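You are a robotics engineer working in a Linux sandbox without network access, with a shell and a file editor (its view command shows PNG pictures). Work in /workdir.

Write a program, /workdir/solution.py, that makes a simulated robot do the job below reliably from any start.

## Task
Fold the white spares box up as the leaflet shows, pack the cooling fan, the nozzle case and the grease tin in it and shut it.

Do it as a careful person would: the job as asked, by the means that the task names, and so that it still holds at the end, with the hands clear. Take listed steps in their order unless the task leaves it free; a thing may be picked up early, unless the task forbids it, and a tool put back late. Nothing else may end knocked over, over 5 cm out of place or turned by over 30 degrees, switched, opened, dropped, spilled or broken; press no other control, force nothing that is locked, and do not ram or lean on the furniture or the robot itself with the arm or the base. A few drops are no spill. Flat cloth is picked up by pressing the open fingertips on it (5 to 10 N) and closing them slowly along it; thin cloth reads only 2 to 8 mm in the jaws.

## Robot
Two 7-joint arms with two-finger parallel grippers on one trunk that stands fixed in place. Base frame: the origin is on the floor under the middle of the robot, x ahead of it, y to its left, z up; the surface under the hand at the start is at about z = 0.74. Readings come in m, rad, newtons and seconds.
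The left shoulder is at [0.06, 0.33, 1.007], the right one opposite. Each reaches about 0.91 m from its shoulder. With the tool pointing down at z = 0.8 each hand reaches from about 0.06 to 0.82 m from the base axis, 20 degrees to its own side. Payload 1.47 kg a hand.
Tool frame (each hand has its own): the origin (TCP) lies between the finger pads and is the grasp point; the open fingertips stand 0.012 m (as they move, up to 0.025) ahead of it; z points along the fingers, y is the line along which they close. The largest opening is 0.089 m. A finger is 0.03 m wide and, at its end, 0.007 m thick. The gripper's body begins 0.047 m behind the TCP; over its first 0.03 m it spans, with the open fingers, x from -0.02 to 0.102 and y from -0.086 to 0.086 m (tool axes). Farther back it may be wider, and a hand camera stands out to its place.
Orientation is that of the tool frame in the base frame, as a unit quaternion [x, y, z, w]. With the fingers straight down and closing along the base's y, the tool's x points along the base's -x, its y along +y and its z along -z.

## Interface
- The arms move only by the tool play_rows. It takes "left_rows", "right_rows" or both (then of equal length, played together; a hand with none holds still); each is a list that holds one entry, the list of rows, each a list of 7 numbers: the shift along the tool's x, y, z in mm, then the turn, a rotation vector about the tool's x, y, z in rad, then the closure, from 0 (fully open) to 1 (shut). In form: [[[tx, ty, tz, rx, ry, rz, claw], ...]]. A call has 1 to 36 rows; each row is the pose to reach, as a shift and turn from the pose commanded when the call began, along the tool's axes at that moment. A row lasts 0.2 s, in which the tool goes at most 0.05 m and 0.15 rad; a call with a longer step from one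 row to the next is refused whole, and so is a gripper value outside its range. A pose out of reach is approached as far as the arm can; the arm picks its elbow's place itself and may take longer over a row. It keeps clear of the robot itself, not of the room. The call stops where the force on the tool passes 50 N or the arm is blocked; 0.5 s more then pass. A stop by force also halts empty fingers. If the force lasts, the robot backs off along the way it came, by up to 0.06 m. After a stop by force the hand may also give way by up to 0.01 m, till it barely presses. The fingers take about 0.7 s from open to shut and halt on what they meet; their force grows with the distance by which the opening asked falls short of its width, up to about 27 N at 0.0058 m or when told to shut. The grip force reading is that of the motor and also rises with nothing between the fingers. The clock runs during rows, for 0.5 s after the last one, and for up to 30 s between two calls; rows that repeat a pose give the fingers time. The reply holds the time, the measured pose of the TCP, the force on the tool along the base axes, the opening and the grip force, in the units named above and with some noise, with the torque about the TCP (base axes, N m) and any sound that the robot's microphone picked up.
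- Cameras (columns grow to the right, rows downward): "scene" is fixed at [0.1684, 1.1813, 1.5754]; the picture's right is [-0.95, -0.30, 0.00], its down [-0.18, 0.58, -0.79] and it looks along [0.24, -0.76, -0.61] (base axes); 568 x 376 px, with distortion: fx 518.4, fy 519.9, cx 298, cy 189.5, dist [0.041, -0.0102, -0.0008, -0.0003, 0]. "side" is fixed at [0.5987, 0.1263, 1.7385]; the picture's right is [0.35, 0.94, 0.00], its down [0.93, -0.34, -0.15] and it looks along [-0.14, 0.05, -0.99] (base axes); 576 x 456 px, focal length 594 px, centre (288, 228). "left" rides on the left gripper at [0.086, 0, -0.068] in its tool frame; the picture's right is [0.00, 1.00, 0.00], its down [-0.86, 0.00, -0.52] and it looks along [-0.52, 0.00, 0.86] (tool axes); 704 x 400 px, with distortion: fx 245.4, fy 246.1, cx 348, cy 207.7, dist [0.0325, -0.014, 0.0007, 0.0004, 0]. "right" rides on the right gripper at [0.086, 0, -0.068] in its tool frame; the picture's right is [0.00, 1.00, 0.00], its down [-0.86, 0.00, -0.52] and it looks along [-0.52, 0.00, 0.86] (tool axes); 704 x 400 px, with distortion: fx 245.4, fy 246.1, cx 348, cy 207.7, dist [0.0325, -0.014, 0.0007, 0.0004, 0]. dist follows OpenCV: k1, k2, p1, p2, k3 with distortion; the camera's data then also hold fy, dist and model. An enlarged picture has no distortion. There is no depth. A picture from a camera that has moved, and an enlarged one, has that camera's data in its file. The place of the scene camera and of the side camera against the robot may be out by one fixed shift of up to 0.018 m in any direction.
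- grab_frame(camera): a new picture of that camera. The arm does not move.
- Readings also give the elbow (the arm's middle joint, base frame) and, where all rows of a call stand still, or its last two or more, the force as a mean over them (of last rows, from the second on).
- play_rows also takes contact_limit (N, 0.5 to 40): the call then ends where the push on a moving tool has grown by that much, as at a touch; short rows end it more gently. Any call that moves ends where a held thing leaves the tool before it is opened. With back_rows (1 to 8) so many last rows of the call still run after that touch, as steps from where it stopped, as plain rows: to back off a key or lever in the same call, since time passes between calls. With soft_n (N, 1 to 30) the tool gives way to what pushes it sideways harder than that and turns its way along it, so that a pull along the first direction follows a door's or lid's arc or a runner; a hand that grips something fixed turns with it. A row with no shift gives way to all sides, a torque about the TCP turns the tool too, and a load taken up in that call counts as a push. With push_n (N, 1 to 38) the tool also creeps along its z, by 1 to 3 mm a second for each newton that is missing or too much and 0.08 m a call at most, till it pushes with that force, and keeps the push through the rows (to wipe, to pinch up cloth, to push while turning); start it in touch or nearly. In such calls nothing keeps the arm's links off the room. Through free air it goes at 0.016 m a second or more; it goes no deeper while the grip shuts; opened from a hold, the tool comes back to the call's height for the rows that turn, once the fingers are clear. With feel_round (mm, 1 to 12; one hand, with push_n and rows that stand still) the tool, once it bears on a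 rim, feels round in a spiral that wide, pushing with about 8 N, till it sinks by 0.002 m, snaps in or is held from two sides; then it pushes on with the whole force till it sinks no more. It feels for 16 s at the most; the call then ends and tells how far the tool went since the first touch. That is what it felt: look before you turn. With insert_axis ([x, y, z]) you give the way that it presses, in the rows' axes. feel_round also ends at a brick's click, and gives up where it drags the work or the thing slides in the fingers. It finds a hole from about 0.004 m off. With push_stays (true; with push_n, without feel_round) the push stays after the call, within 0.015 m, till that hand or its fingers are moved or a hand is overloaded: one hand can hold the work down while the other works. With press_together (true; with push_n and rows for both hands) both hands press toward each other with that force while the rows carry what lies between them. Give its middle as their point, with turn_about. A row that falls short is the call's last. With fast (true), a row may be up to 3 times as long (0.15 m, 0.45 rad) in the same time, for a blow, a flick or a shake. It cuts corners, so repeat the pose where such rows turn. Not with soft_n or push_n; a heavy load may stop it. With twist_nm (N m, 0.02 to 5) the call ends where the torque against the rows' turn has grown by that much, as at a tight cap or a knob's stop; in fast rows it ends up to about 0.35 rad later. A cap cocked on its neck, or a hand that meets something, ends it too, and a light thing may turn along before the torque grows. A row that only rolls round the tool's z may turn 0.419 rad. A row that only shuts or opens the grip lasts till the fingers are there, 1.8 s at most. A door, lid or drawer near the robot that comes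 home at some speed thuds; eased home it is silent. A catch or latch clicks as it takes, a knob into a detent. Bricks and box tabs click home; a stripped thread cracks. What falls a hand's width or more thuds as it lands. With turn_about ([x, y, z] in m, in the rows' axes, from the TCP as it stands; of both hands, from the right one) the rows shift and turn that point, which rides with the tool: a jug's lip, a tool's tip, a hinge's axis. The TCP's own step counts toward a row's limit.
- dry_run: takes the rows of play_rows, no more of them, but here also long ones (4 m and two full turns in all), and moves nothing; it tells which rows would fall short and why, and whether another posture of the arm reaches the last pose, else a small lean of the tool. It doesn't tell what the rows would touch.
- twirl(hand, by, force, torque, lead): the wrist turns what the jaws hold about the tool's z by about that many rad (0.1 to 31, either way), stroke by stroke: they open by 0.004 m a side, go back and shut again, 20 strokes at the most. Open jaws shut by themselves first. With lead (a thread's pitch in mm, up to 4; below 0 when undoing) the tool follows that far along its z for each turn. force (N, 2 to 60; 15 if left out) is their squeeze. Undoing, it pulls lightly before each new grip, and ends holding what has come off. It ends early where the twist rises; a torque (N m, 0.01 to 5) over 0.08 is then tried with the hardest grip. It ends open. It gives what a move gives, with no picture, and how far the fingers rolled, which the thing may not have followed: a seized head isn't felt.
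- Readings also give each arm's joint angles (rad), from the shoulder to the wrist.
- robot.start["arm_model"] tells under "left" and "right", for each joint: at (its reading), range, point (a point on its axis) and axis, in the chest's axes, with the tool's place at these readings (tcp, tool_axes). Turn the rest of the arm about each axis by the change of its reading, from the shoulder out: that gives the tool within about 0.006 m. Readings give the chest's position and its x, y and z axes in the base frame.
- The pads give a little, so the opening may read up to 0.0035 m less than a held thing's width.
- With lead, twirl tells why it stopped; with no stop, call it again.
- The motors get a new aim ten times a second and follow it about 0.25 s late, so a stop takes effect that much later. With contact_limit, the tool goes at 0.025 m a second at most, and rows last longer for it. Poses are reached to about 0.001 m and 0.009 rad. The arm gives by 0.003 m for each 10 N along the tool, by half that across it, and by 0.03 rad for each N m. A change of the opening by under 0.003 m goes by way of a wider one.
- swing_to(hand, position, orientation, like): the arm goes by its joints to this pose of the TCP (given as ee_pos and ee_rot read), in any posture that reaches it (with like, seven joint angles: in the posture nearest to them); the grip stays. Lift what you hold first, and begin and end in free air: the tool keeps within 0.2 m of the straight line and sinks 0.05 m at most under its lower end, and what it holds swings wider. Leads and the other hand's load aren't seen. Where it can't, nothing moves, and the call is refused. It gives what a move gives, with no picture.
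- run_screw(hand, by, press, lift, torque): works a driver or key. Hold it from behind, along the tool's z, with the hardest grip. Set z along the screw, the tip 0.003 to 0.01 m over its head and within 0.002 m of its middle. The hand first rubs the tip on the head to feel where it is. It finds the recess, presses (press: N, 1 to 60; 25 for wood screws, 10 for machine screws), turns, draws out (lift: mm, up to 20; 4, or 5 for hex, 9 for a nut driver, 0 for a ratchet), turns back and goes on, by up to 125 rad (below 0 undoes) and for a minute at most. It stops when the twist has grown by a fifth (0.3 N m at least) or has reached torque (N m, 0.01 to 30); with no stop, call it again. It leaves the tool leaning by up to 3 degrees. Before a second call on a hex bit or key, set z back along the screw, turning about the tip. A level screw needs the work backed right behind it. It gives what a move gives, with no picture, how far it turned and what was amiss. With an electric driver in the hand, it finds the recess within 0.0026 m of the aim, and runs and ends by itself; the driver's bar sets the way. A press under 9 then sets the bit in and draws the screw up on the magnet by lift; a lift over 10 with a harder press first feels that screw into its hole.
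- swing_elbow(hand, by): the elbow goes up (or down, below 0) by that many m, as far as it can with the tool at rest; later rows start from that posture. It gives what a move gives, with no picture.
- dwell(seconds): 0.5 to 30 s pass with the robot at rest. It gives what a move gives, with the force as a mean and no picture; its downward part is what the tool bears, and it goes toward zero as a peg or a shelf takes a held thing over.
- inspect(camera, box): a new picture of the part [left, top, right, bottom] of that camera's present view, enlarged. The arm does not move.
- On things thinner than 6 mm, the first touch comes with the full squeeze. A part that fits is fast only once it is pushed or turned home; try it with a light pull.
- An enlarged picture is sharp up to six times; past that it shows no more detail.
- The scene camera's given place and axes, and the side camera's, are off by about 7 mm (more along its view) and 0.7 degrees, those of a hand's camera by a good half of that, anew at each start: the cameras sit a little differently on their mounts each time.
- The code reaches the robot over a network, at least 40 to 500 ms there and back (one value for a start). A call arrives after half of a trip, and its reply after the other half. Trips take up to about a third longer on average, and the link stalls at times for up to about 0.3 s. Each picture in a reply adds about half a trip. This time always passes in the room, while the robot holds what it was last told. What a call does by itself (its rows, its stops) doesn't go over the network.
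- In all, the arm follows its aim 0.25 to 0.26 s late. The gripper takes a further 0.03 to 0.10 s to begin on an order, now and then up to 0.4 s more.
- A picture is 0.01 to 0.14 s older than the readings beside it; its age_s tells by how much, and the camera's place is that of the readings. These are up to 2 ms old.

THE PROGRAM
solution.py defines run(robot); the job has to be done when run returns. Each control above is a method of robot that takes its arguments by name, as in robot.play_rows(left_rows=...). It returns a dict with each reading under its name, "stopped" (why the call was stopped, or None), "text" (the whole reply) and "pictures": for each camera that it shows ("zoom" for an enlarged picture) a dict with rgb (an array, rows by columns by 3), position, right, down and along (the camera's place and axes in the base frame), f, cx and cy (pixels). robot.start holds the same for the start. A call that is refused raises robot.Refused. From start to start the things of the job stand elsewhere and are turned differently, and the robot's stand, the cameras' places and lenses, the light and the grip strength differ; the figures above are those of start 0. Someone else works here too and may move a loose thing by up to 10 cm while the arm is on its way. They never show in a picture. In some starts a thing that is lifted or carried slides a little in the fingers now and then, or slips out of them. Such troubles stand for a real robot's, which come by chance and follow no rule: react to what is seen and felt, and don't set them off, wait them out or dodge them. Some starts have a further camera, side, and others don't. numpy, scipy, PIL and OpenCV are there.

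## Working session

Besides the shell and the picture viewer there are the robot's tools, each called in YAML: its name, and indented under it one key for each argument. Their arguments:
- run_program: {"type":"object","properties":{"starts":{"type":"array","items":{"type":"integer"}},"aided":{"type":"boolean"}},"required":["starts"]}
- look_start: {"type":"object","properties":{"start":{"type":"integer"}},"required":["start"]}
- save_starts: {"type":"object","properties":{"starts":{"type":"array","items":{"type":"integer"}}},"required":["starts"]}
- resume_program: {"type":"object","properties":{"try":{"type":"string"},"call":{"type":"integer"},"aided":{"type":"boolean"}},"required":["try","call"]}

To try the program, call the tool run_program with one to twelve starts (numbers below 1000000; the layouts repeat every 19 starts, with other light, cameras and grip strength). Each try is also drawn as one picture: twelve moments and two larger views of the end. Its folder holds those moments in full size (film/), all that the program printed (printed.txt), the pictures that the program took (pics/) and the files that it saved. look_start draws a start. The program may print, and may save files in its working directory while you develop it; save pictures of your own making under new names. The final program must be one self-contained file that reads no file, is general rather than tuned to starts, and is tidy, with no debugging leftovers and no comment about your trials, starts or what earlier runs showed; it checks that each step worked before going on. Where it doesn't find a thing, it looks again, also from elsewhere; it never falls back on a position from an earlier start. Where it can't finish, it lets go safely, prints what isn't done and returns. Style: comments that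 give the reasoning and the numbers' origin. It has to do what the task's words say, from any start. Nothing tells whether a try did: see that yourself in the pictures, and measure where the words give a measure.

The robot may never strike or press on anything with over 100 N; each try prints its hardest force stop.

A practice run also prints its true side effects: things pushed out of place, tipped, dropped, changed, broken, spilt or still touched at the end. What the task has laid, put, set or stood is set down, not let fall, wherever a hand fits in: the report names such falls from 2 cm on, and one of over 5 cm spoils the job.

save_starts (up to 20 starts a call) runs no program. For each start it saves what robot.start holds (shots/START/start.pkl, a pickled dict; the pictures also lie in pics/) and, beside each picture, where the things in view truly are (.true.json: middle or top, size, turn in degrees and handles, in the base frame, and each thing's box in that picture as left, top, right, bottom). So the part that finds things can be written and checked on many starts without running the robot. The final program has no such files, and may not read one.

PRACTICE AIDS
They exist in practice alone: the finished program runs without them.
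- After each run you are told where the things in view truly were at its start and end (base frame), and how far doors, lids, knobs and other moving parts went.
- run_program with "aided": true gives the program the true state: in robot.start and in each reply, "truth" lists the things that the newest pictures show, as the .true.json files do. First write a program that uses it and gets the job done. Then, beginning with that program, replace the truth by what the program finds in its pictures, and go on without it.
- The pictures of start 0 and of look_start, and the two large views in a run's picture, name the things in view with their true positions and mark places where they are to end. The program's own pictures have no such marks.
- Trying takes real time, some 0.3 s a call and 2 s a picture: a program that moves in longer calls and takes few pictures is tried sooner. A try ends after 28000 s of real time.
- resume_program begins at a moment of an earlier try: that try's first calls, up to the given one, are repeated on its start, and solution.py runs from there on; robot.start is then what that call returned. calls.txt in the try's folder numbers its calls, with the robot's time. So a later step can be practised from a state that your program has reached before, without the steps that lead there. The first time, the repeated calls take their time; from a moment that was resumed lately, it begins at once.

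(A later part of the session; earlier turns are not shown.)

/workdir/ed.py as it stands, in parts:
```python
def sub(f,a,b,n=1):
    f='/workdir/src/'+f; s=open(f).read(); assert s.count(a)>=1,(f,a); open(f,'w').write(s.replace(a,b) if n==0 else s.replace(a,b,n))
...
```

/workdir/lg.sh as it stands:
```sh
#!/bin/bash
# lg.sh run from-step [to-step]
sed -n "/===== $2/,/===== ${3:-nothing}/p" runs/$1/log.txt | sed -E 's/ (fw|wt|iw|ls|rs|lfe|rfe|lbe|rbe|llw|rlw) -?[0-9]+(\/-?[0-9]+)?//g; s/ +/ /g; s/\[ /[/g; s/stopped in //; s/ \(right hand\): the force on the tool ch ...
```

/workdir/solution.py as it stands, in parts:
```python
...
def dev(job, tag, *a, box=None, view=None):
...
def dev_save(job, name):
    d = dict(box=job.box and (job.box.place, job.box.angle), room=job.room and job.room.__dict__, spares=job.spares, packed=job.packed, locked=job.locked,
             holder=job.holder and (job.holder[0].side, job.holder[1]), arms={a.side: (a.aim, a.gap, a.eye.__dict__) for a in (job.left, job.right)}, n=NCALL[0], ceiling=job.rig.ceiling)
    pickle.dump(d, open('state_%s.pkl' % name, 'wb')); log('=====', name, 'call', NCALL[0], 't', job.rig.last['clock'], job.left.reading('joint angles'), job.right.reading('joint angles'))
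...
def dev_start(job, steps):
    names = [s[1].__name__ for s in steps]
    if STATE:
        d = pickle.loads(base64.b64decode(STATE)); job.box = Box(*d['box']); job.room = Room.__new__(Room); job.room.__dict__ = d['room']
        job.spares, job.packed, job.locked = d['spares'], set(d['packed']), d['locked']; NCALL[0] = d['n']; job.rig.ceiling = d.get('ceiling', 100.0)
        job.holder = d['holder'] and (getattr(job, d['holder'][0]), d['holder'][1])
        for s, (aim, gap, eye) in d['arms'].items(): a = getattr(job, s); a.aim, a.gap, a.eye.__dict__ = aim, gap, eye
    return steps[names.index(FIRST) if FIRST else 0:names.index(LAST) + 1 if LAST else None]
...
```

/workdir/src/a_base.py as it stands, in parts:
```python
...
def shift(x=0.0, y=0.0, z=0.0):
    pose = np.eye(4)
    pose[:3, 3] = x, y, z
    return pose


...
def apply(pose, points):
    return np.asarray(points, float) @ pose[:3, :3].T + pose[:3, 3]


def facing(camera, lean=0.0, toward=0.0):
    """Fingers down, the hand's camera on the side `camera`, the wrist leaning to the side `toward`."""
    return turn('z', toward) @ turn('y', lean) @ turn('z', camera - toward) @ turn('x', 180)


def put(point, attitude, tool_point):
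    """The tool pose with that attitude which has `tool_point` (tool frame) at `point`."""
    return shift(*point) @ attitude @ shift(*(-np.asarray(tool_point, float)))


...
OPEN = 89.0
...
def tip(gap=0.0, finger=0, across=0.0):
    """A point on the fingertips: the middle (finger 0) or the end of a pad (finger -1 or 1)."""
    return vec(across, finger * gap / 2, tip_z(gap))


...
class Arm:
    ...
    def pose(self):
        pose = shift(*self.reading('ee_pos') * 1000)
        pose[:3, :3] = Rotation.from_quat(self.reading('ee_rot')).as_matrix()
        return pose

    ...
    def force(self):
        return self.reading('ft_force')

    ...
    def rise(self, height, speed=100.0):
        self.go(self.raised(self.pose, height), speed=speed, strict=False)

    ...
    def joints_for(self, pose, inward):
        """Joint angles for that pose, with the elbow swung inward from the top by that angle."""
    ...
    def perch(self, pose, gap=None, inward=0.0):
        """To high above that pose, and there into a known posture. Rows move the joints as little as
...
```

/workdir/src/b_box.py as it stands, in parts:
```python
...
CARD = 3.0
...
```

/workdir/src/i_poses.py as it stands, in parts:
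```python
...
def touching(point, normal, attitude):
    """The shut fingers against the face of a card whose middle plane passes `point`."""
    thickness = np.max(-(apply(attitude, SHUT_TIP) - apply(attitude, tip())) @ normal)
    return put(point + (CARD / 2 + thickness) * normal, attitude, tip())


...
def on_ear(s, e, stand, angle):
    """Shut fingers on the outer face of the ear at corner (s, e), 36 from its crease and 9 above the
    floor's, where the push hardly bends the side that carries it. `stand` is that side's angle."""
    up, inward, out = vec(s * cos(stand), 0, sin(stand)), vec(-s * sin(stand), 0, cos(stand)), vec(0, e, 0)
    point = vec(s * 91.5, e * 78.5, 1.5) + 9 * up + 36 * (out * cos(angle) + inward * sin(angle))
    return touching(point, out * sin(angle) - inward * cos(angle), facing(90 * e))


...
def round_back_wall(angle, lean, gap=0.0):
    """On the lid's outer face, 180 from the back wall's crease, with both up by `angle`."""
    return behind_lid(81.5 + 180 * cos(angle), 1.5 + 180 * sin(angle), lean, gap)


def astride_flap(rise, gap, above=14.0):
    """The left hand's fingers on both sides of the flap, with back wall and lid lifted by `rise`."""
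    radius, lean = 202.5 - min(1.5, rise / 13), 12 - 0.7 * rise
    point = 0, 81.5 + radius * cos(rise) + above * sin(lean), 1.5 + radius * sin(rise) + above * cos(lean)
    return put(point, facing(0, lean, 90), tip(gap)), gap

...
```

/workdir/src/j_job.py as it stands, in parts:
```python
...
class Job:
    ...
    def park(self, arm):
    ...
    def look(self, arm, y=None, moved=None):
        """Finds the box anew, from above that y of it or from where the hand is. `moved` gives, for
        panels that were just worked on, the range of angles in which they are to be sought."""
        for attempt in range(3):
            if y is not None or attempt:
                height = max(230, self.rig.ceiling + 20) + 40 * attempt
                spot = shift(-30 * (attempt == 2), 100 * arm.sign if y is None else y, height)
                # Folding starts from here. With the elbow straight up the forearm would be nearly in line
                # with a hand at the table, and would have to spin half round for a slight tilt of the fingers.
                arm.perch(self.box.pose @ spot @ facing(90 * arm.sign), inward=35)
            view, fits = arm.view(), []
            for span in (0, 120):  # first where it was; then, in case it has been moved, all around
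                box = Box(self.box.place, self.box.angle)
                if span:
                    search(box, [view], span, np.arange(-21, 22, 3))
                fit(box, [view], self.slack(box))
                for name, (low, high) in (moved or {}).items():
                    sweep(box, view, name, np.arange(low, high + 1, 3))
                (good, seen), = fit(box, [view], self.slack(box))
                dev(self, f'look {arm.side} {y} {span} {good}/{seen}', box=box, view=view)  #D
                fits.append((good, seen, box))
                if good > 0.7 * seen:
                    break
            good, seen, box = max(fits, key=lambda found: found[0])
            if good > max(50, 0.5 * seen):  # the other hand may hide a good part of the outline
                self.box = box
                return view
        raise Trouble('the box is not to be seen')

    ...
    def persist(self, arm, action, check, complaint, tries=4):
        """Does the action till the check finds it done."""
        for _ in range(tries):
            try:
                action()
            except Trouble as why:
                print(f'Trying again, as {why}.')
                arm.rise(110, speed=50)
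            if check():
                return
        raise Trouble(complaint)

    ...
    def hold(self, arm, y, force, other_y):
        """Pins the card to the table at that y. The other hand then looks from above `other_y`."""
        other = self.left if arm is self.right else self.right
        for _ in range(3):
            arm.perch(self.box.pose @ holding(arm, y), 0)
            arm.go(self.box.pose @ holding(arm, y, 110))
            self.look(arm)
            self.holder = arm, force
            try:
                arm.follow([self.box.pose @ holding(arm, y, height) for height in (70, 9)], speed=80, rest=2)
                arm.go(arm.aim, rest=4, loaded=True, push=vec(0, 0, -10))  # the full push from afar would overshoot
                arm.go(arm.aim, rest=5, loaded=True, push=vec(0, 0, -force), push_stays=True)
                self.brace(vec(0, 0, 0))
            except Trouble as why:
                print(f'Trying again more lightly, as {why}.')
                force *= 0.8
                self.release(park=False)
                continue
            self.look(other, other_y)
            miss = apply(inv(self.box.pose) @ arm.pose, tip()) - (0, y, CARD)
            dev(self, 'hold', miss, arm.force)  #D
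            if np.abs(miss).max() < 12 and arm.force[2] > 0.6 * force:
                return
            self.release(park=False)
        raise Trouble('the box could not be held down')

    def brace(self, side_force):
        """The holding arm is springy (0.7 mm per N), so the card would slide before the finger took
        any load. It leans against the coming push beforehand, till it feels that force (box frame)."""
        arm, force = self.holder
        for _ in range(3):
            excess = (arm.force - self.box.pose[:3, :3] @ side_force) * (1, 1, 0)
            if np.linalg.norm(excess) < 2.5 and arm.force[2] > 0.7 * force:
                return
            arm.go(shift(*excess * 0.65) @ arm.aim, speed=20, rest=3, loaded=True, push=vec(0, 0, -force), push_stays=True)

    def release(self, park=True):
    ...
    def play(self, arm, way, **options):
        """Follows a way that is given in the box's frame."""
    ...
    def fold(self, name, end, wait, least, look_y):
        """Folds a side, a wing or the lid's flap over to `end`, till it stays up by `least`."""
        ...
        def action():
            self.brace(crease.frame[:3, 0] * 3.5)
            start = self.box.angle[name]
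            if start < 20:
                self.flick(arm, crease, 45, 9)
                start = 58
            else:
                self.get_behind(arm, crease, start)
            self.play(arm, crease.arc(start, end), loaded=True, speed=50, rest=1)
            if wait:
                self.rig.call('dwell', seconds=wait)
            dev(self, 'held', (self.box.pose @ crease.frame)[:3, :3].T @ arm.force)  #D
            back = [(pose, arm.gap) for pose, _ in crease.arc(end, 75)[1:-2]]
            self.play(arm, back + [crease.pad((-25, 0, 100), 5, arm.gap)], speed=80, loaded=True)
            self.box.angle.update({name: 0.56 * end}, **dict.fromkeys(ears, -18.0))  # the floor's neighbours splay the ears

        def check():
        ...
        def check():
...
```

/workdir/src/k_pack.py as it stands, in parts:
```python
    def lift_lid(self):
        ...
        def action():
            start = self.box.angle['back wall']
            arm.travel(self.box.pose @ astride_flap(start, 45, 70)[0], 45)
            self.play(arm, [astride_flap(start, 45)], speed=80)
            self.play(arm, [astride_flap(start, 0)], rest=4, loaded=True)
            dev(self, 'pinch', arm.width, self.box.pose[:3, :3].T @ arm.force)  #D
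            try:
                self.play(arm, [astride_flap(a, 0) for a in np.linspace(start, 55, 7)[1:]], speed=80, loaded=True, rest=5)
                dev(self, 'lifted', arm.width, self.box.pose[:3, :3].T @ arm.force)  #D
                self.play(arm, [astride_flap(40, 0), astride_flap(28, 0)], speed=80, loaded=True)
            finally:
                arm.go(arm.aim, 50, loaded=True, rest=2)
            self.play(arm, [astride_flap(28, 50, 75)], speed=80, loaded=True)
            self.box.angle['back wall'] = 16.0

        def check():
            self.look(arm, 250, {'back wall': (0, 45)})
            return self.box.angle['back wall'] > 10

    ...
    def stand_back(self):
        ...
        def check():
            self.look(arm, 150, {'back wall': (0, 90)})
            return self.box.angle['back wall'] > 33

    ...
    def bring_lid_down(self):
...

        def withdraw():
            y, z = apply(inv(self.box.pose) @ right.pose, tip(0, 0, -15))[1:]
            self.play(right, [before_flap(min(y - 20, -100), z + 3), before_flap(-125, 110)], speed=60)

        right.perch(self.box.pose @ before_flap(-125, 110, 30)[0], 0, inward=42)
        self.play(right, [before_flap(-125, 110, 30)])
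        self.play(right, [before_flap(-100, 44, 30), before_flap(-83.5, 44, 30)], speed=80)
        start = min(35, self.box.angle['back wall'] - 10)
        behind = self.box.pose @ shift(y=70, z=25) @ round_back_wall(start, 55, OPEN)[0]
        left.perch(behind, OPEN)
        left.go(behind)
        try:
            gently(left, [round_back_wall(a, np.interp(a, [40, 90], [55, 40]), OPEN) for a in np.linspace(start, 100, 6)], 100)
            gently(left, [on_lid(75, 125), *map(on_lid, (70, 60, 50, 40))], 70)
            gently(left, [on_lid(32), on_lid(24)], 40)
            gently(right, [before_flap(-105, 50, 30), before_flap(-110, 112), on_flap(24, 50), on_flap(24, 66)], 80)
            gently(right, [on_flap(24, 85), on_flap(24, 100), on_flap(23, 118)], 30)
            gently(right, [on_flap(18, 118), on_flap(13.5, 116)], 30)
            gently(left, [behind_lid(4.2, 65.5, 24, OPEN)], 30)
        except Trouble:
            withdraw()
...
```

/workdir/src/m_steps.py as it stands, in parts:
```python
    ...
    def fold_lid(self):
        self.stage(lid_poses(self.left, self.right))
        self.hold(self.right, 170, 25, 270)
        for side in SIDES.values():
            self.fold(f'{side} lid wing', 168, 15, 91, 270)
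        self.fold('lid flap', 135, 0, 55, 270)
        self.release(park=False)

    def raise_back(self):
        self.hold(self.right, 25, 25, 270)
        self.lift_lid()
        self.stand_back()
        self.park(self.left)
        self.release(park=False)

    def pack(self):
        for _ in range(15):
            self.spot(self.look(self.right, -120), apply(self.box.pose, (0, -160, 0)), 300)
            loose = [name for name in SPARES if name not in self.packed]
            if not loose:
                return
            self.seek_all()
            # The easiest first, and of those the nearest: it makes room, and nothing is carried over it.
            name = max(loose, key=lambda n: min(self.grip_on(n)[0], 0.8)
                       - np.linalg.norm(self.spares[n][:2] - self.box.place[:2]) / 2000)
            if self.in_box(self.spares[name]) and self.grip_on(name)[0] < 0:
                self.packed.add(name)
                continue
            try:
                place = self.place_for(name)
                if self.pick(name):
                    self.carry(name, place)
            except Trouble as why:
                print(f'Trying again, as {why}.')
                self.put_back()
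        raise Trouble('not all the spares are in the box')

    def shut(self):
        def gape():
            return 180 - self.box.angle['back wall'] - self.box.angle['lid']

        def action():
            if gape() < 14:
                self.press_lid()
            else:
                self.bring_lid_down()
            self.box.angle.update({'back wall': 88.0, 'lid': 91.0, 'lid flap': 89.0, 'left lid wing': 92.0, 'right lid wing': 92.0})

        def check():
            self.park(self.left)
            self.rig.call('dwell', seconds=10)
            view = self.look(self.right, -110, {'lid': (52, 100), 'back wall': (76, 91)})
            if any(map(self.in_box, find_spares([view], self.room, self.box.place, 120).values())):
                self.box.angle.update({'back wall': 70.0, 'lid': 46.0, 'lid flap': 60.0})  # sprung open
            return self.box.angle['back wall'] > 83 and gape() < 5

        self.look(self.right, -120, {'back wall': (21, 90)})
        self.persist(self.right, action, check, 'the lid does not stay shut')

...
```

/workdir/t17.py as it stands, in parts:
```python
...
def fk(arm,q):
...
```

View /workdir/v/a.png

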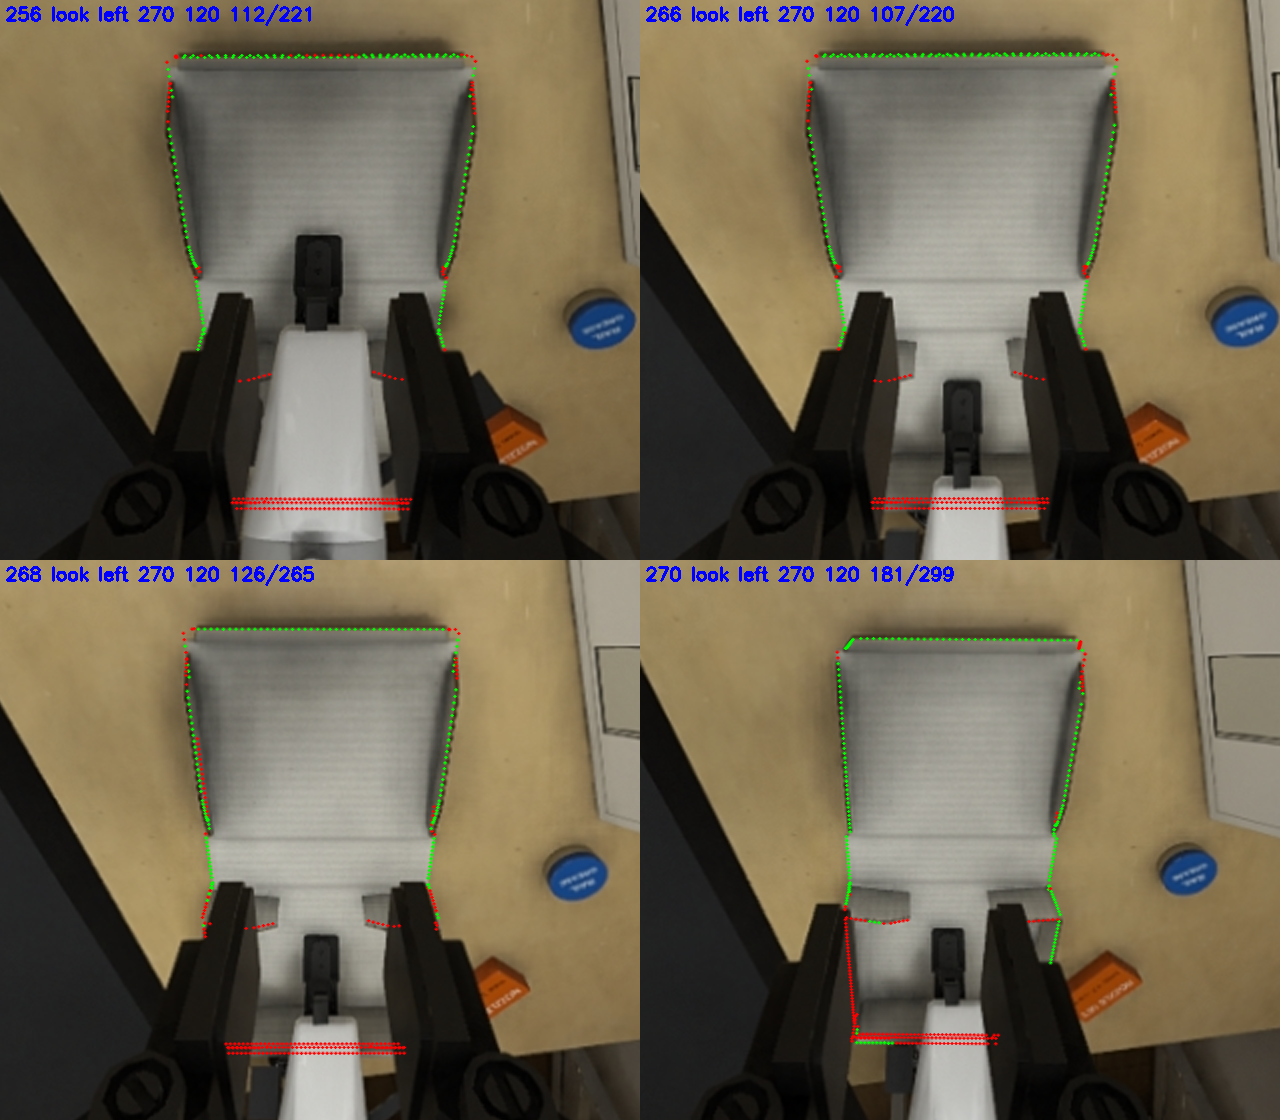

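```bash
cd /workdir && cat > e1.py <<'E'
from ed import *
sub('j_job.py',"arm.perch(self.box.pose @ spot @ facing(90 * arm.sign), inward=35)","arm.perch(self.box.pose @ spot @ facing(90 * arm.sign), 0, inward=35)")
sub('j_job.py',"{name: 0.56 * end}","{name: (0.56 if wait else 0.5) * end}")
sub('m_steps.py',"self.fold('lid flap', 135, 0, 55, 270)","self.fold('lid flap', 135, 0, 55, 230)  # from farther back it would be seen edge-on")
sub('m_steps.py',"self.hold(self.right, 25, 25, 270)","self.hold(self.right, 25, 25, 200)")
sub('k_pack.py',"self.look(arm, 250, {'back wall': (0, 45)})","self.look(arm, 200, {'back wall': (0, 45)})")
sub('m_steps.py',"self.look(self.right, -120, {'back wall': (21, 90)})","self.look(self.right, -120)")
sub('k_pack.py',"""        start = min(35, self.box.angle['back wall'] - 10)
        behind = self.box.pose @ shift(y=70, z=25) @ round_back_wall(start, 55, OPEN)[0]
""","""        behind = self.box.pose @ shift(y=70, z=25) @ round_back_wall(30, 55, OPEN)[0]  # the lower finger just clears the table
""")
sub('k_pack.py',"np.linspace(start, 100, 6)], 100)","np.linspace(30, 100, 6)], 100)")
sub('k_pack.py',"return self.box.angle['back wall'] > 33","return self.box.angle['back wall'] > 35")
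sub('k_pack.py',"""            self.play(arm, [astride_flap(start, 0)], rest=4, loaded=True)
            dev(self, 'pinch', arm.width, self.box.pose[:3, :3].T @ arm.force)  #D
            try:
""","""            try:
                self.play(arm, [astride_flap(start, 0)], rest=4, loaded=True)
                dev(self, 'pinch', arm.width, self.box.pose[:3, :3].T @ arm.force)  #D
""")
sub('i_poses.py',"""    return put(point + (CARD / 2 + thickness) * normal, attitude, tip())
""","""    point = point + (CARD / 2 + thickness) * normal
    return put((*point[:2], max(point[2], 4.5)), attitude, tip())
""")
sub('i_poses.py','''whose middle plane passes `point`."""''','''whose middle plane passes `point`, but off the table."""''')
sub('j_job.py',"""                arm.rise(110, speed=50)
            if check():
""","""                arm.rise(110, speed=50)
                self.regain_hold(arm)
            if check():
""")
sub('j_job.py',"self.holder = arm, force\n","self.holder = arm, y, force, other_y\n")
sub('j_job.py',"        arm, force = self.holder\n","        arm, _, force, _ = self.holder\n")
sub('j_job.py',"""    def brace(self, side_force):""",'''    def regain_hold(self, other):
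        """An overload of either hand ends the holding push."""
        if self.holder and self.holder[0].force[2] < 0.6 * self.holder[2]:
            how = self.holder
            self.park(other)
            self.release(park=False)
            self.hold(*how)

    def brace(self, side_force):''')
sub('dev.txt',"(job.holder[0].side, job.holder[1])","(job.holder[0].side, *job.holder[1:])")
sub('dev.txt',"(getattr(job, d['holder'][0]), d['holder'][1])","(getattr(job, d['holder'][0]), *d['holder'][1:])")
E
python e1.py; python - <<'E'
exec(open('/workdir/src/a_base.py').read());exec(open('/workdir/src/b_box.py').read());exec(open('/workdir/src/i_poses.py').read().split('def gripping')[0])
for st in (75,80,85,87):
    print(st,[round(apply(on_ear(1,1,st,a),tip())[2],1) for a in (-52,-30,0,40,90,130,167)])
E
cat runs/054_start10/printed.txt; ./lg.sh 054_start10 pack shut | cut -c1-200;  ./lg.sh 054_start17 pack shut | cut -c1-200
```

```text
75 [np.float64(4.5), np.float64(4.5), np.float64(5.2), np.float64(11.3), np.float64(19.5), np.float64(20.5), np.float64(15.8)]
80 [np.float64(4.5), np.float64(4.5), np.float64(7.3), np.float64(11.3), np.float64(16.6), np.float64(17.4), np.float64(14.3)]
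85 [np.float64(6.8), np.float64(7.3), np.float64(9.1), np.float64(11.0), np.float64(13.6), np.float64(14.0), np.float64(12.5)]
87 [np.float64(8.3), np.float64(8.6), np.float64(9.7), np.float64(10.8), np.float64(12.4), np.float64(12.6), np.float64(11.8)]
Trying again, as the cooling fan is not between the fingers.
The right elbow stays where it is, as swing_to was refused: it found no way there; nothing moved.
Trying again, as the right hand does not get to [416. 138. 834.].
The box is folded, packed and shut.
===== pack call 259 t 783.0 [2.1 0.7 -2.8 2.2 0.2 1.6 -0.8] [0.6 0.6 0.3 2. 0.8 0.2 0.2]
262 t790 look right -120 0 178/204 [455.8 130.5 -7.1] err [-0.2 -2.5 -0.1] bw 43 lf 69/68
 spares nc [604.7 -110. 180. ] err [1.7 1. ] cf [365.2 -36.7 98.7] err [0.2 -2.7] gt [499.7 -92.7 90. ] err [0.7 -1.7] | unseen []
 spares cf [363.8 -35.6 98.1] err [-1.2 -1.6] | unseen ['nc', 'gt']
269 t807 gripped cooling fan 0.0 [-0.6 -0.5 -0.8] bw=42
274 t819 look right -120 0 139/156 [455.8 130.6 -7.3] err [-0.2 -2.4 -0.3] bw 43 lf 69/68
 spares nc [604.3 -112.1 0. ] err [1.3 -1.1] gt [499.3 -91.9 90. ] err [0.3 -0.9] | unseen ['cf']
 spares cf [409.6 -99.9 6.3] err [0.6 -0.9] | unseen ['nc', 'gt']
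281 t838 look right -120 0 231/265 [455.6 130.5 -6.7] err [-0.4 -2.5 0.3] bw 39 lf 69/68
 spares nc [604.1 -112.4 180. ] err [1.1 -1.4] gt [499.8 -92.1 45. ] err [0.8 -1.1] | unseen ['cf']
 spares nc [602.6 -110.9 0. ] err [-0.4 0.1] gt [499.1 -91.4 90. ] err [0.1 -0.4] | unseen ['cf']
288 t855 gripped grease tin 44.2 [0.3 -0.5 -0.1] 
289 t860 over grease tin 44.2 [-0.1 0. -1.3] l=0
 STOP row 9 touch
291 t864 set down 7.57 44.2 [0.5 0. 0. ] 
296 t877 look right -120 0 113/158 [455.5 130.6 -7.1] err [-0.5 -2.4 -0.1] bw 38 lf 69/68
 spares nc [604.6 -112.2 0. ] err [1.6 -1.2] gt [499.5 160.2 33.7] err [0.5 1.2] | unseen ['cf']
 spares cf [407.5 -99.2 96.3] err [-1.5 -0.2] | unseen ['nc', 'gt']
302 t891 gripped cooling fan 50.2 [0. 0.1 -0.1] 
303 t896 over cooling fan 50.2 [-0.1 0. 0.2] 
 STOP row 10 touch
305 t900 set down 7.82 50.2 [-1.5 0.5 -0.4] 
 TEXT right hand out of reach, approached as far as the arm can: row 2 (row 2: joint 1 at its end (1 is at the shoulder); short by 0.033 m and 0.0 rad)
309 t905 look right -120 0 112/223 [455.8 133.3 -7.2] err [-0.2 0.3 -0.2] bw 38/42 lf 69
309 t905 look right -120 120 112/223 [455.8 133.3 -7.2] err [-0.2 0.3 -0.2] bw 38/42 lf 69
 spares gt [498.3 158.4 26.6] err [-0.7 -0.6] | unseen ['nc', 'cf']
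 TEXT right hand out of reach, approached as far as the arm can: row 1 (row 1: joint 1 at its end (1 is at the shoulder); short by 0.017 m and 0.0 rad)
 spares nc [602.3 -113.7 0. ] err [-0.7 -2.7] | unseen ['cf', 'gt']
315 t917 gripped nozzle case 46.0 [0.4 0. 0.3] 
 TEXT right hand out of reach, approached as far as the arm can: row 23 (row 23: joint 1 at its end (1 is at the shoulder); short by 0.007 m and 0.0 rad)
 STOP row 9 touch
319 t931 set down 4.87 46.0 [0.6 -0.1 0.1] 
324 t942 look right -120 0 147/171 [455.7 130.5 -6.9] err [-0.3 -2.5 0.1] bw 37 lf 69/68
 spares nc [605.1 -113.9 180. ] err [2.1 -0.9] cf [495.1 101.4 83.7] err [2.1 2.4] gt [500. 160.3 63.4] err [1. 1.3] | unseen []
 spares nc [602.9 -115.4 0. ] err [-0.1 -2.4] | unseen ['cf', 'gt']
331 t958 gripped nozzle case 46.1 [0.6 -0.3 0.2] 
332 t964 over nozzle case 46.1 [-0.9 0.3 -0.8] 
 STOP row 10 touch
334 t968 set down 6.89 46.1 [-0.3 -0.7 0. ] 
339 t981 look right -120 0 142/179 [455.3 130.7 -7. ] err [-0.7 -2.3 -0. ] bw 37 lf 69/68
 spares nc [414.2 136.4 82.9] err [-0.8 1.4] cf [494.4 101.8 81.9] err [1.4 2.8] gt [500. 160.6 45. ] err [1. 1.6] | unseen []
===== shut call 339 t 981.2 [2.1 0.7 -2.8 2.2 0.2 1.6 -0.8] [1.9 0.5 -1.5 1.8 0.5 1.3 2. ]
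===== pack call 279 t 867.3 [2.1 0.7 -2.8 2.2 0.2 1.6 -0.7] [0.6 0.5 0.2 2.1 1. 0.4 -0.2]
282 t875 look right -120 0 183/223 [430.9 69.7 1.7] err [0.9 -1.3 -0.3] bw 41/42 lf 72/70
 spares nc [545.7 -158.7 56.3] err [1.7 3.3] gt [309.2 -128.9 45. ] err [0.2 0.1] | unseen ['cf']
 spares cf [432.9 -254.1 180. ] err [-0.1 -1.1] gt [309.3 -129.9 26.6] err [0.3 -0.9] | unseen ['nc']
289 t895 gripped grease tin 44.5 [-0.6 0. 2.7] bw=42
290 t899 over grease tin 44.5 [-0.4 -0.4 -0.2] l=0
 STOP row 10 touch
292 t904 set down 8.4 44.5 [0.2 0.2 -0.2] 
297 t917 look right -120 0 113/121 [430.9 69.7 1.7] err [0.9 -1.3 -0.3] bw 41/42 lf 72/70
 spares nc [544.3 -161.8 56.9] err [0.3 0.2] gt [471.5 103.2 45. ] err [0.5 1.2] | unseen ['cf']
 spares | unseen ['nc', 'cf', 'gt']
 spares nc [543.4 -162. 56.3] err [-0.6 -0. ] cf [429.1 -254.4 92.7] err [-3.9 -1.4] | unseen ['gt']
306 t943 gripped nozzle case 46.1 [-0.3 -0.2 2.7] 
 STOP row 9 (right hand): the held thing left the tool; the commanded pose is now the measured one
 TEXT row 9 (right hand): the held thing left the tool; the commanded pose is now the measured one
308 t948 over nozzle case 0.1 [-0.5 0.4 0.1] 
313 t962 look right -120 0 146/175 [430.8 69.4 1.6] err [0.8 -1.6 -0.4] bw 41/42 lf 72/70
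 spares nc [528.8 -147.7 62.2] err [-0.2 -0.7] | unseen ['cf', 'gt']
 spares | unseen ['nc', 'cf', 'gt']
 spares nc [528.1 -146.8 62.4] err [-0.9 0.2] cf [429.4 -254.6 93.4] err [-3.6 -1.6] | unseen ['gt']
322 t989 gripped nozzle case 46.1 [-1.1 0.4 0.5] 
323 t993 over nozzle case 46.1 [-0.5 0.1 -0.3] 
 STOP row 10 touch
325 t997 set down 8.99 46.1 [0.4 0.2 0.5] 
330 t1011 look right -120 0 117/122 [430.7 69.6 1.6] err [0.7 -1.4 -0.4] bw 41/42 lf 72/70
 spares nc [389.5 69.4 90. ] err [-0.5 2.4] gt [471.2 103.1 45. ] err [0.2 1.1] | unseen ['cf']
 spares cf [429.4 -255.3 90. ] err [-3.6 -2.3] | unseen ['nc', 'gt']
337 t1028 gripped cooling fan 50.3 [-0.4 -0.2 0.1] 
338 t1034 over cooling fan 50.3 [0.6 0.4 -0.9] 
 STOP row 10 touch
340 t1038 set down 10.34 50.3 [0.3 -0.6 -0.3] 
345 t1052 look right -120 0 122/204 [430.4 69.9 1.8] err [0.4 -1.1 -0.2] bw 40/42 lf 72/70
345 t1052 look right -120 120 122/204 [430.4 69.9 1.8] err [0.4 -1.1 -0.2] bw 40/42 lf 72/70
 spares nc [389.6 69.7 90. ] err [-0.4 2.7] cf [473.6 47.2 90. ] err [0.6 4.2] gt [471.4 104.2 90. ] err [0.4 2.2] | unseen []
===== shut call 345 t 1051.7 [2.1 0.7 -2.8 2.2 0.2 1.6 -0.7] [2.1 0.5 -1.7 1.9 0.5 1.3 1.8]
```

```bash
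cd /workdir && awk '$1>=262 && $1<=335' runs/054_start10/joints.txt | sed 's/L \[.*\] R/R/' | cut -c1-160; python t14.py runs/054_start* | grep -v L7
```

```text
263 t796.5 play_ R [365 -38 980] [ 156   22 -119  124   20   68   18] [   2 -251 1291]
264 t799.8 swing R [365 -36 980] [ 42  -9   1 125   0  64  35] [  62 -327 1305]
265 t801.4 play_ R [367 -38 847] [ 41   2   2 136   0  42  35] [ 106 -288 1298]
267 t803.2 play_ R [363 -37 796] [ 41   8   3 139  -1  33  36] [ 128 -264 1290]
268 t805.2 play_ R [364 -35 766] [ 42  14   3 139  -1  28  37] [ 147 -249 1280]
269 t807.3 play_ R [364 -35 766] [ 42  14   3 139  -1  28  37] [ 147 -249 1280]
270 t808.9 play_ R [364 -35 766] [ 42  14   3 139  -1  28  37] [ 147 -249 1280]
271 t811.2 play_ R [362 -34 850] [ 41   1   3 136   0  42  36] [ 101 -289 1300]
272 t816.0 play_ R [ 442   10 1000] [ 37   7   5 103  -1  70 139] [ 127 -275 1290]
273 t818.7 swing R [ 441   12 1000] [111  29 -84 102  30  77 118] [  58 -172 1262]
275 t824.6 play_ R [365 -35 980] [ 155   21 -118  124   20   68   19] [   4 -254 1289]
276 t828.0 swing R [365 -35 980] [ 43  -9   1 125   0  64  36] [  63 -328 1308]
277 t829.5 play_ R [364 -36 846] [ 42   2   2 137   0  41  36] [ 102 -288 1296]
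279 t834.8 play_ R [ 440   12 1000] [ 38   7   4 103   0  70 139] [ 126 -275 1290]
280 t837.5 swing R [ 440   12 1000] [111  30 -84 102  30  77 118] [  55 -171 1259]
282 t845.1 play_ R [501 -92 979] [ 86  11 -61 108  10  67  -9] [ 112 -257 1290]
283 t847.3 swing R [500 -92 980] [ 30   5  -1 108   0  66  -2] [ 127 -290 1293]
284 t848.9 play_ R [499 -92 848] [ 29  14  -1 120   0  46  -2] [ 168 -270 1276]
286 t851.2 play_ R [500 -93 797] [ 29  20   0 121   0  39  -2] [ 191 -258 1264]
287 t853.3 play_ R [499 -90 767] [ 29  24   0 122   0  35  -1] [ 207 -250 1255]
288 t855.3 play_ R [499 -91 767] [ 29  24   0 122   0  34  -2] [ 209 -251 1254]
289 t859.8 play_ R [499 159 835] [ 40  45  12  74 -10  62 -30] [ 242 -164 1178]
290 t861.4 play_ R [500 159 800] [ 40  48  12  76 -11  58 -30] [ 248 -161 1165]
291 t864.0 play_ R [499 159 770] [ 40  51  12  76 -12  54 -29] [ 253 -154 1152]
292 t865.8 play_ R [499 159 770] [ 40  51  12  76 -12  54 -29] [ 253 -154 1152]
293 t867.7 play_ R [499 158 849] [ 39  44  13  73 -10  63 -30] [ 240 -166 1180]
294 t874.5 play_ R [ 442   12 1001] [ 49   7  -8 103   1  70 138] [ 121 -268 1292]
295 t877.0 swing R [ 442   12 1000] [110  30 -84 101  30  77 117] [  56 -175 1260]
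297 t882.8 play_ R [ 409 -101  979] [ 152   20 -125  126   18   67   12] [  18 -257 1294]
298 t884.8 play_ R [ 408 -100  847] [ 145   -3 -111  138   -3   42   30] [ 117 -308 1296]
300 t886.9 play_ R [409 -99 797] [ 153  -16 -121  138  -25   36   45] [ 179 -340 1283]
301 t889.0 play_ R [408 -98 766] [ 158  -23 -127  138  -35   33   53] [ 207 -345 1266]
302 t891.0 play_ R [408 -99 766] [ 157  -23 -126  138  -35   33   52] [ 207 -345 1266]
303 t896.0 play_ R [491  97 835] [ 176  -66 -103   88  -65   79   -5] [ 335 -301 1117]
304 t897.3 play_ R [492  97 800] [ 175  -74 -100   88  -74   81   -3] [ 348 -305 1077]
305 t900.2 play_ R [492  97 769] [ 175  -78 -100   88  -78   81   -2] [ 352 -303 1057]
306 t901.9 play_ R [493  98 769] [ 175  -79 -100   87  -78   81   -2] [ 352 -303 1057]
307 t903.9 play_ R [492  97 850] [175 -73 -94  86 -73  88  -3] [ 345 -300 1088]
308 t905.0 play_ R [494  96 883] [176 -69 -94  83 -69  89  -5] [ 338 -297 1108]
310 t907.5 play_ R [495  95 897] [175 -71 -89  83 -72  93  -4] [ 339 -296 1100]
311 t910.7 play_ R [ 606 -111  847] [148 -70 -95  92 -70  84  58] [ 322 -430 1102]
313 t912.7 play_ R [ 602 -113  798] [148 -73 -99  94 -74  80  59] [ 328 -436 1082]
314 t914.9 play_ R [ 602 -114  766] [ 148  -75 -102   95  -76   77   60] [ 332 -440 1072]
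315 t916.9 play_ R [ 602 -114  767] [ 148  -75 -102   95  -76   77   61] [ 332 -440 1072]
316 t923.0 play_ R [432 115 834] [175 -76 -92  94 -76  87   6] [ 348 -304 1077]
317 t923.9 play_ R [432 113 840] [175 -75 -91  94 -75  88   6] [ 346 -304 1082]
318 t928.2 play_ R [ 603 -114  798] [148 -74 -99  95 -75  80  60] [ 328 -437 1082]
319 t931.0 play_ R [ 603 -113  767] [ 149  -76 -101   95  -77   78   61] [ 330 -438 1067]
320 t932.7 play_ R [ 602 -114  767] [ 148  -76 -101   95  -77   78   61] [ 329 -437 1066]
321 t934.7 play_ R [ 602 -113  851] [147 -69 -95  93 -70  84  59] [ 319 -436 1107]
322 t939.2 play_ R [441  14 998] [153 -40 -89 101 -40  82 168] [ 254 -369 1228]
323 t941.6 swing R [441  14 999] [110  30 -83 101  30  77 118] [  56 -169 1258]
325 t947.2 play_ R [ 606 -116  979] [ 60  32 -52  84  26  77   6] [ 188 -193 1236]
326 t949.2 swing R [ 605 -114  980] [21 22  0 85  0 72 21] [ 208 -271 1260]
327 t951.5 play_ R [ 606 -114  847] [21 30  0 97  0 53 22] [ 236 -264 1236]
329 t953.5 play_ R [ 601 -115  799] [ 22  33   0 100  -1  47  22] [ 250 -254 1225]
330 t956.4 play_ R [ 604 -115  765] [ 21  37   0 100   0  43  21] [ 262 -246 1210]
331 t958.2 play_ R [ 604 -115  766] [ 21  37   0 100   0  43  22] [ 263 -251 1211]
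332 t963.9 play_ R [416 134 834] [ 34  32  22  98 -15  53 -22] [ 214 -201 1232]
333 t965.2 play_ R [416 135 802] [ 35  35  21  99 -16  48 -20] [ 222 -197 1217]
334 t968.1 play_ R [415 135 769] [ 35  39  20  99 -18  45 -19] [ 229 -188 1205]
335 t969.9 play_ R [415 134 769] [ 35  39  20 100 -18  45 -19] [ 228 -189 1207]
runs/054_start10
   L1 77-77:171(z190)
   L3 77-77:-173(z190)
   R1 303-310:176(z29) 316-317:175(z94)
   R7 322-322:168(z258)
runs/054_start12
   R1 262-262:161(z239)
runs/054_start14
   R1 261-261:161(z240) 312-322:171(z58)
runs/054_start15
   L1 59-59:162(z125) 83-83:162(z93)
runs/054_start17
   R1 55-107:176(z24) 359-360:161(z76)
runs/054_start7
   R1 144-144:161(z191)
runs/054_start8
runs/054_start9
```

```bash
cd /workdir && cat > t23.py <<'E'
from t17 import *
arm=rig.right
q=np.radians([152,20,-125,126,18,67,12]); T=fk(arm,q)[0]
for dx in range(-60,61,15):
    print(dx,np.degrees(arm.joints_for(shift(dx)@T,0)))
E
python t23.py; awk '$1>=48 && $1<=66 || $1>=100 && $1<=112' runs/054_start17/joints.txt | sed 's/L \[.*\] R/R/' | cut -c1-160; awk '$1>=300 && $1<=325' runs/054_start14/joints.txt | sed 's/L \[.*\] R/R/' | cut -c1-160; grep -c swing runs/054_start10/calls.txt;  grep -c swing runs/054_start10/joints.txt
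```

```text
-60 [ 38. -21.   0. 135.   0.  65.  32.]
-45 [ 37. -18.   0. 133.   0.  65.  30.]
-30 [ 35. -16.   0. 131.   0.  65.  29.]
-15 [ 34. -13.   0. 129.   0.  64.  28.]
0 [ 33. -11.   0. 127.   0.  64.  27.]
15 [ 32.  -8.   0. 124.   0.  64.  26.]
30 [ 31.  -6.   0. 122.   0.  64.  25.]
45 [ 30.  -4.   0. 119.   0.  65.  24.]
60 [ 29.  -1.   0. 116.   0.  65.  23.]
48 t149.0 play_ R [439 -23 767] [ 43  22  -3 125   3  33  40] [ 177 -225 1258]
49 t151.0 play_ R [437 -24 846] [ 43  12  -4 123   1  45  41] [ 147 -256 1282]
50 t155.0 play_ R [438 -78 968] [ 39  -3  -5 120   0  63 121] [  94 -310 1303]
51 t157.9 swing R [439 -78 970] [ 122   32 -101  118   34   72   94] [  28 -178 1260]
53 t161.9 play_ R [439 -78 970] [ 122   32 -101  118   33   72   94] [  28 -178 1260]
54 t165.8 play_ R [436   8 930] [ 142   -1 -107  129   39   40    5] [ 111 -305 1300]
55 t169.1 swing R [437   8 930] [ 176   -1 -142  129   39   40    4] [ 105 -302 1297]
56 t170.3 play_ R [436  10 871] [ 166  -11 -129  132   36   29    3] [ 154 -312 1289]
58 t173.9 play_ R [439   7 770] [ 167  -32 -131  134   20   10    7] [ 248 -330 1237]
59 t175.8 play_ R [440   7 765] [ 168  -33 -132  134   19    9    7] [ 249 -332 1234]
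60 t177.8 play_ R [440   7 764] [ 167  -33 -132  134   19    9    7] [ 256 -334 1233]
61 t179.6 play_ R [440   7 764] [ 166  -34 -131  134   19    7    6] [ 254 -337 1232]
62 t183.9 play_ R [440   7 764] [ 166  -34 -131  134   19    7    6] [ 254 -337 1232]
63 t188.9 swing R [440   7 764] [ 166  -34 -131  134   19    7    6] [ 254 -337 1232]
65 t191.4 play_ R [440   7 764] [ 166  -34 -130  135   19    7    6] [ 254 -337 1230]
66 t193.6 play_ R [440   7 764] [ 166  -34 -130  135   19    7    6] [ 254 -337 1230]
100 t346.9 play_ R [440   7 764] [ 167  -34 -131  134   19    8    6] [ 257 -335 1230]
101 t351.4 play_ R [440   7 764] [ 167  -34 -131  134   19    8    7] [ 257 -335 1230]
102 t367.2 dwell R [440   7 764] [ 167  -34 -131  134   19    8    6] [ 257 -335 1230]
103 t370.0 play_ R [440   7 764] [ 167  -34 -131  134   19    8    6] [ 257 -335 1230]
104 t372.1 play_ R [440   7 764] [ 166  -34 -131  134   19    8    6] [ 257 -335 1230]
106 t375.0 play_ R [440   7 764] [ 166  -34 -131  134   19    8    6] [ 257 -335 1230]
107 t376.6 play_ R [436   4 786] [ 164  -29 -128  135   20   12    8] [ 235 -336 1249]
108 t380.9 play_ R [ 318 -468 1092] [ 119   39 -159  128   14   90  -44] [   5 -191 1263]
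109 t384.8 play_ R [ 319 -467 1091] [ 119   40 -159  128   14   90  -44] [   5 -191 1263]
110 t388.6 swing R [ 318 -467 1091] [ 119   40 -159  128   14   90  -44] [   5 -191 1265]
111 t389.8 play_ R [ 318 -467 1091] [ 119   40 -159  128   14   90  -44] [   5 -191 1265]
300 t843.6 play_ R [391 130 834] [ 66  28 -13 104   8  50 -35] [ 145 -167 1244]
301 t844.8 play_ R [391 131 801] [ 65  31 -12 104   8  46 -35] [ 154 -159 1233]
302 t847.6 play_ R [391 130 770] [ 64  34 -11 105   9  42 -36] [ 158 -147 1221]
303 t849.2 play_ R [391 130 770] [ 64  34 -11 105   9  42 -36] [ 158 -147 1221]
304 t851.0 play_ R [391 130 850] [ 65  26 -12 103   6  52 -34] [ 145 -177 1245]
305 t857.6 play_ R [ 418    6 1000] [ 70   3 -28 108   2  69 137] [ 105 -278 1298]
306 t859.6 swing R [ 419    6 1001] [120  30 -91 106  31  77 116] [  34 -181 1263]
308 t861.6 play_ R [419   7 999] [119  30 -91 106  31  76 116] [  34 -177 1261]
310 t864.5 play_ R [416 -24 980] [ 146   25 -121  132   58   59   91] [   5 -240 1283]
311 t866.0 play_ R [415 -25 864] [ 136   -4 -100  141   48   25   89] [ 116 -310 1298]
312 t868.0 play_ R [420  18 798] [ 168  -25 -127  138   26    7  105] [ 215 -322 1261]
313 t870.6 play_ R [420  18 799] [ 168  -25 -127  139   26    7  105] [ 217 -320 1263]
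314 t874.4 swing R [420  18 799] [ 168  -25 -127  139   26    7  105] [ 218 -323 1262]
315 t875.8 play_ R [420  18 799] [ 168  -24 -127  139   26    7  105] [ 213 -319 1262]
316 t880.0 play_ R [420  18 799] [ 168  -24 -127  139   26    7  105] [ 213 -319 1262]
317 t882.0 play_ R [420  18 799] [ 168  -24 -127  139   26    7  105] [ 213 -319 1262]
318 t883.4 play_ R [420  18 799] [ 168  -24 -127  139   26    7  105] [ 213 -319 1262]
319 t886.1 play_ R [421  24 855] [ 162  -16 -121  133    1   25  133] [ 176 -320 1280]
320 t887.9 play_ R [424  46 842] [ 168  -22 -125  130   -8   23  141] [ 202 -316 1270]
321 t889.5 play_ R [423  42 817] [ 171  -25 -129  131  -11   20  143] [ 216 -313 1257]
322 t890.9 play_ R [422  42 817] [ 171  -24 -130  131  -12   20  143] [ 216 -311 1263]
323 t893.3 play_ R [416 -21 869] [132 -12 -95 139   6  27 126] [ 144 -345 1291]
324 t894.9 play_ R [416 -21 869] [132 -12 -95 139   6  27 126] [ 144 -345 1291]
325 t925.5 dwell R [416 -21 869] [132 -12 -95 139   6  27 126] [ 144 -345 1291]
31
31
```

```bash
cd /workdir && cat > t23.py <<'E'
from t17 import *
arm=rig.right
q=np.radians([142,-1,-107,129,39,40,5]); T=fk(arm,q)[0]
for dx in range(-60,61,15):
    print(dx,np.degrees(arm.joints_for(shift(dx)@T,0)))
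import glob
for d in sorted(glob.glob('runs/05[345]_start*')):
    prev=None
    for l in open(d+'/joints.txt'):
        g=[np.array(x.split(),float) for x in re.findall(r'\[([^\]]*)\]',l)]
        if 'swing' in l and prev is not None:
            for a,i in ((rig.left,1),(rig.right,4)):
                if np.abs(g[i]-prev[i]).max()>4:
                    T=fk(a,np.radians(g[i]))[0]
                    m=min((np.abs(np.degrees(a.joints_for(T,w))-g[i]).max(),w) for w in (0,35,42))
                    if m[0]>12: print(d,l.split()[0],a.side,prev[i],g[i],m[1],np.degrees(a.joints_for(T,m[1])))
        prev=g
E
python t23.py
```

```text
-60 [ 40.  -9.   0. 139.  41.  37.   8.]
-45 [ 39.  -6.   0. 137.  41.  38.   7.]
-30 [ 37.  -4.   0. 134.  41.  39.   6.]
-15 [ 36.  -2.   0. 132.  40.  40.   5.]
0 [ 35.   0.  -1. 129.  40.  41.   4.]
15 [ 34.   3.  -0. 126.  40.  42.   4.]
30 [ 32.   5.  -0. 123.  40.  43.   3.]
45 [ 31.   7.  -0. 120.  39.  44.   3.]
60 [ 30.   9.  -0. 117.  39.  45.   2.]
runs/054_start10 77 left [ 126.   -1. -127.  124.   31.   65.  -28.] [ 171.   -1. -173.  125.   32.   65.  -30.] 35 [ 79.  32. -93. 122.  57.  86. -48.]
runs/054_start12 146 right [119.  15. -96. 127.  42.  54.   0.] [ 48.  -2. -21. 129.  24.  46.  12.] 0 [ 27.  -2.   0. 129.  25.  46.  11.]
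runs/054_start14 292 right [ 98.   4. -78. 114.   5.  66. -42.] [ 63.   1. -42. 114.   1.  65. -39.] 0 [ 22.   1.  -0. 114.   0.  65. -38.]
runs/054_start17 55 right [ 142.   -1. -107.  129.   39.   40.    5.] [ 176.   -1. -142.  129.   39.   40.    4.] 35 [116.  33. -93. 125.  70.  65. -14.]
runs/054_start8 94 left [ 147.    5. -116.  132.   47.   42.    1.] [ 45.  -2. -14. 132.  40.  39.   6.] 0 [ 31.  -2.   0. 132.  41.  39.   6.]
```

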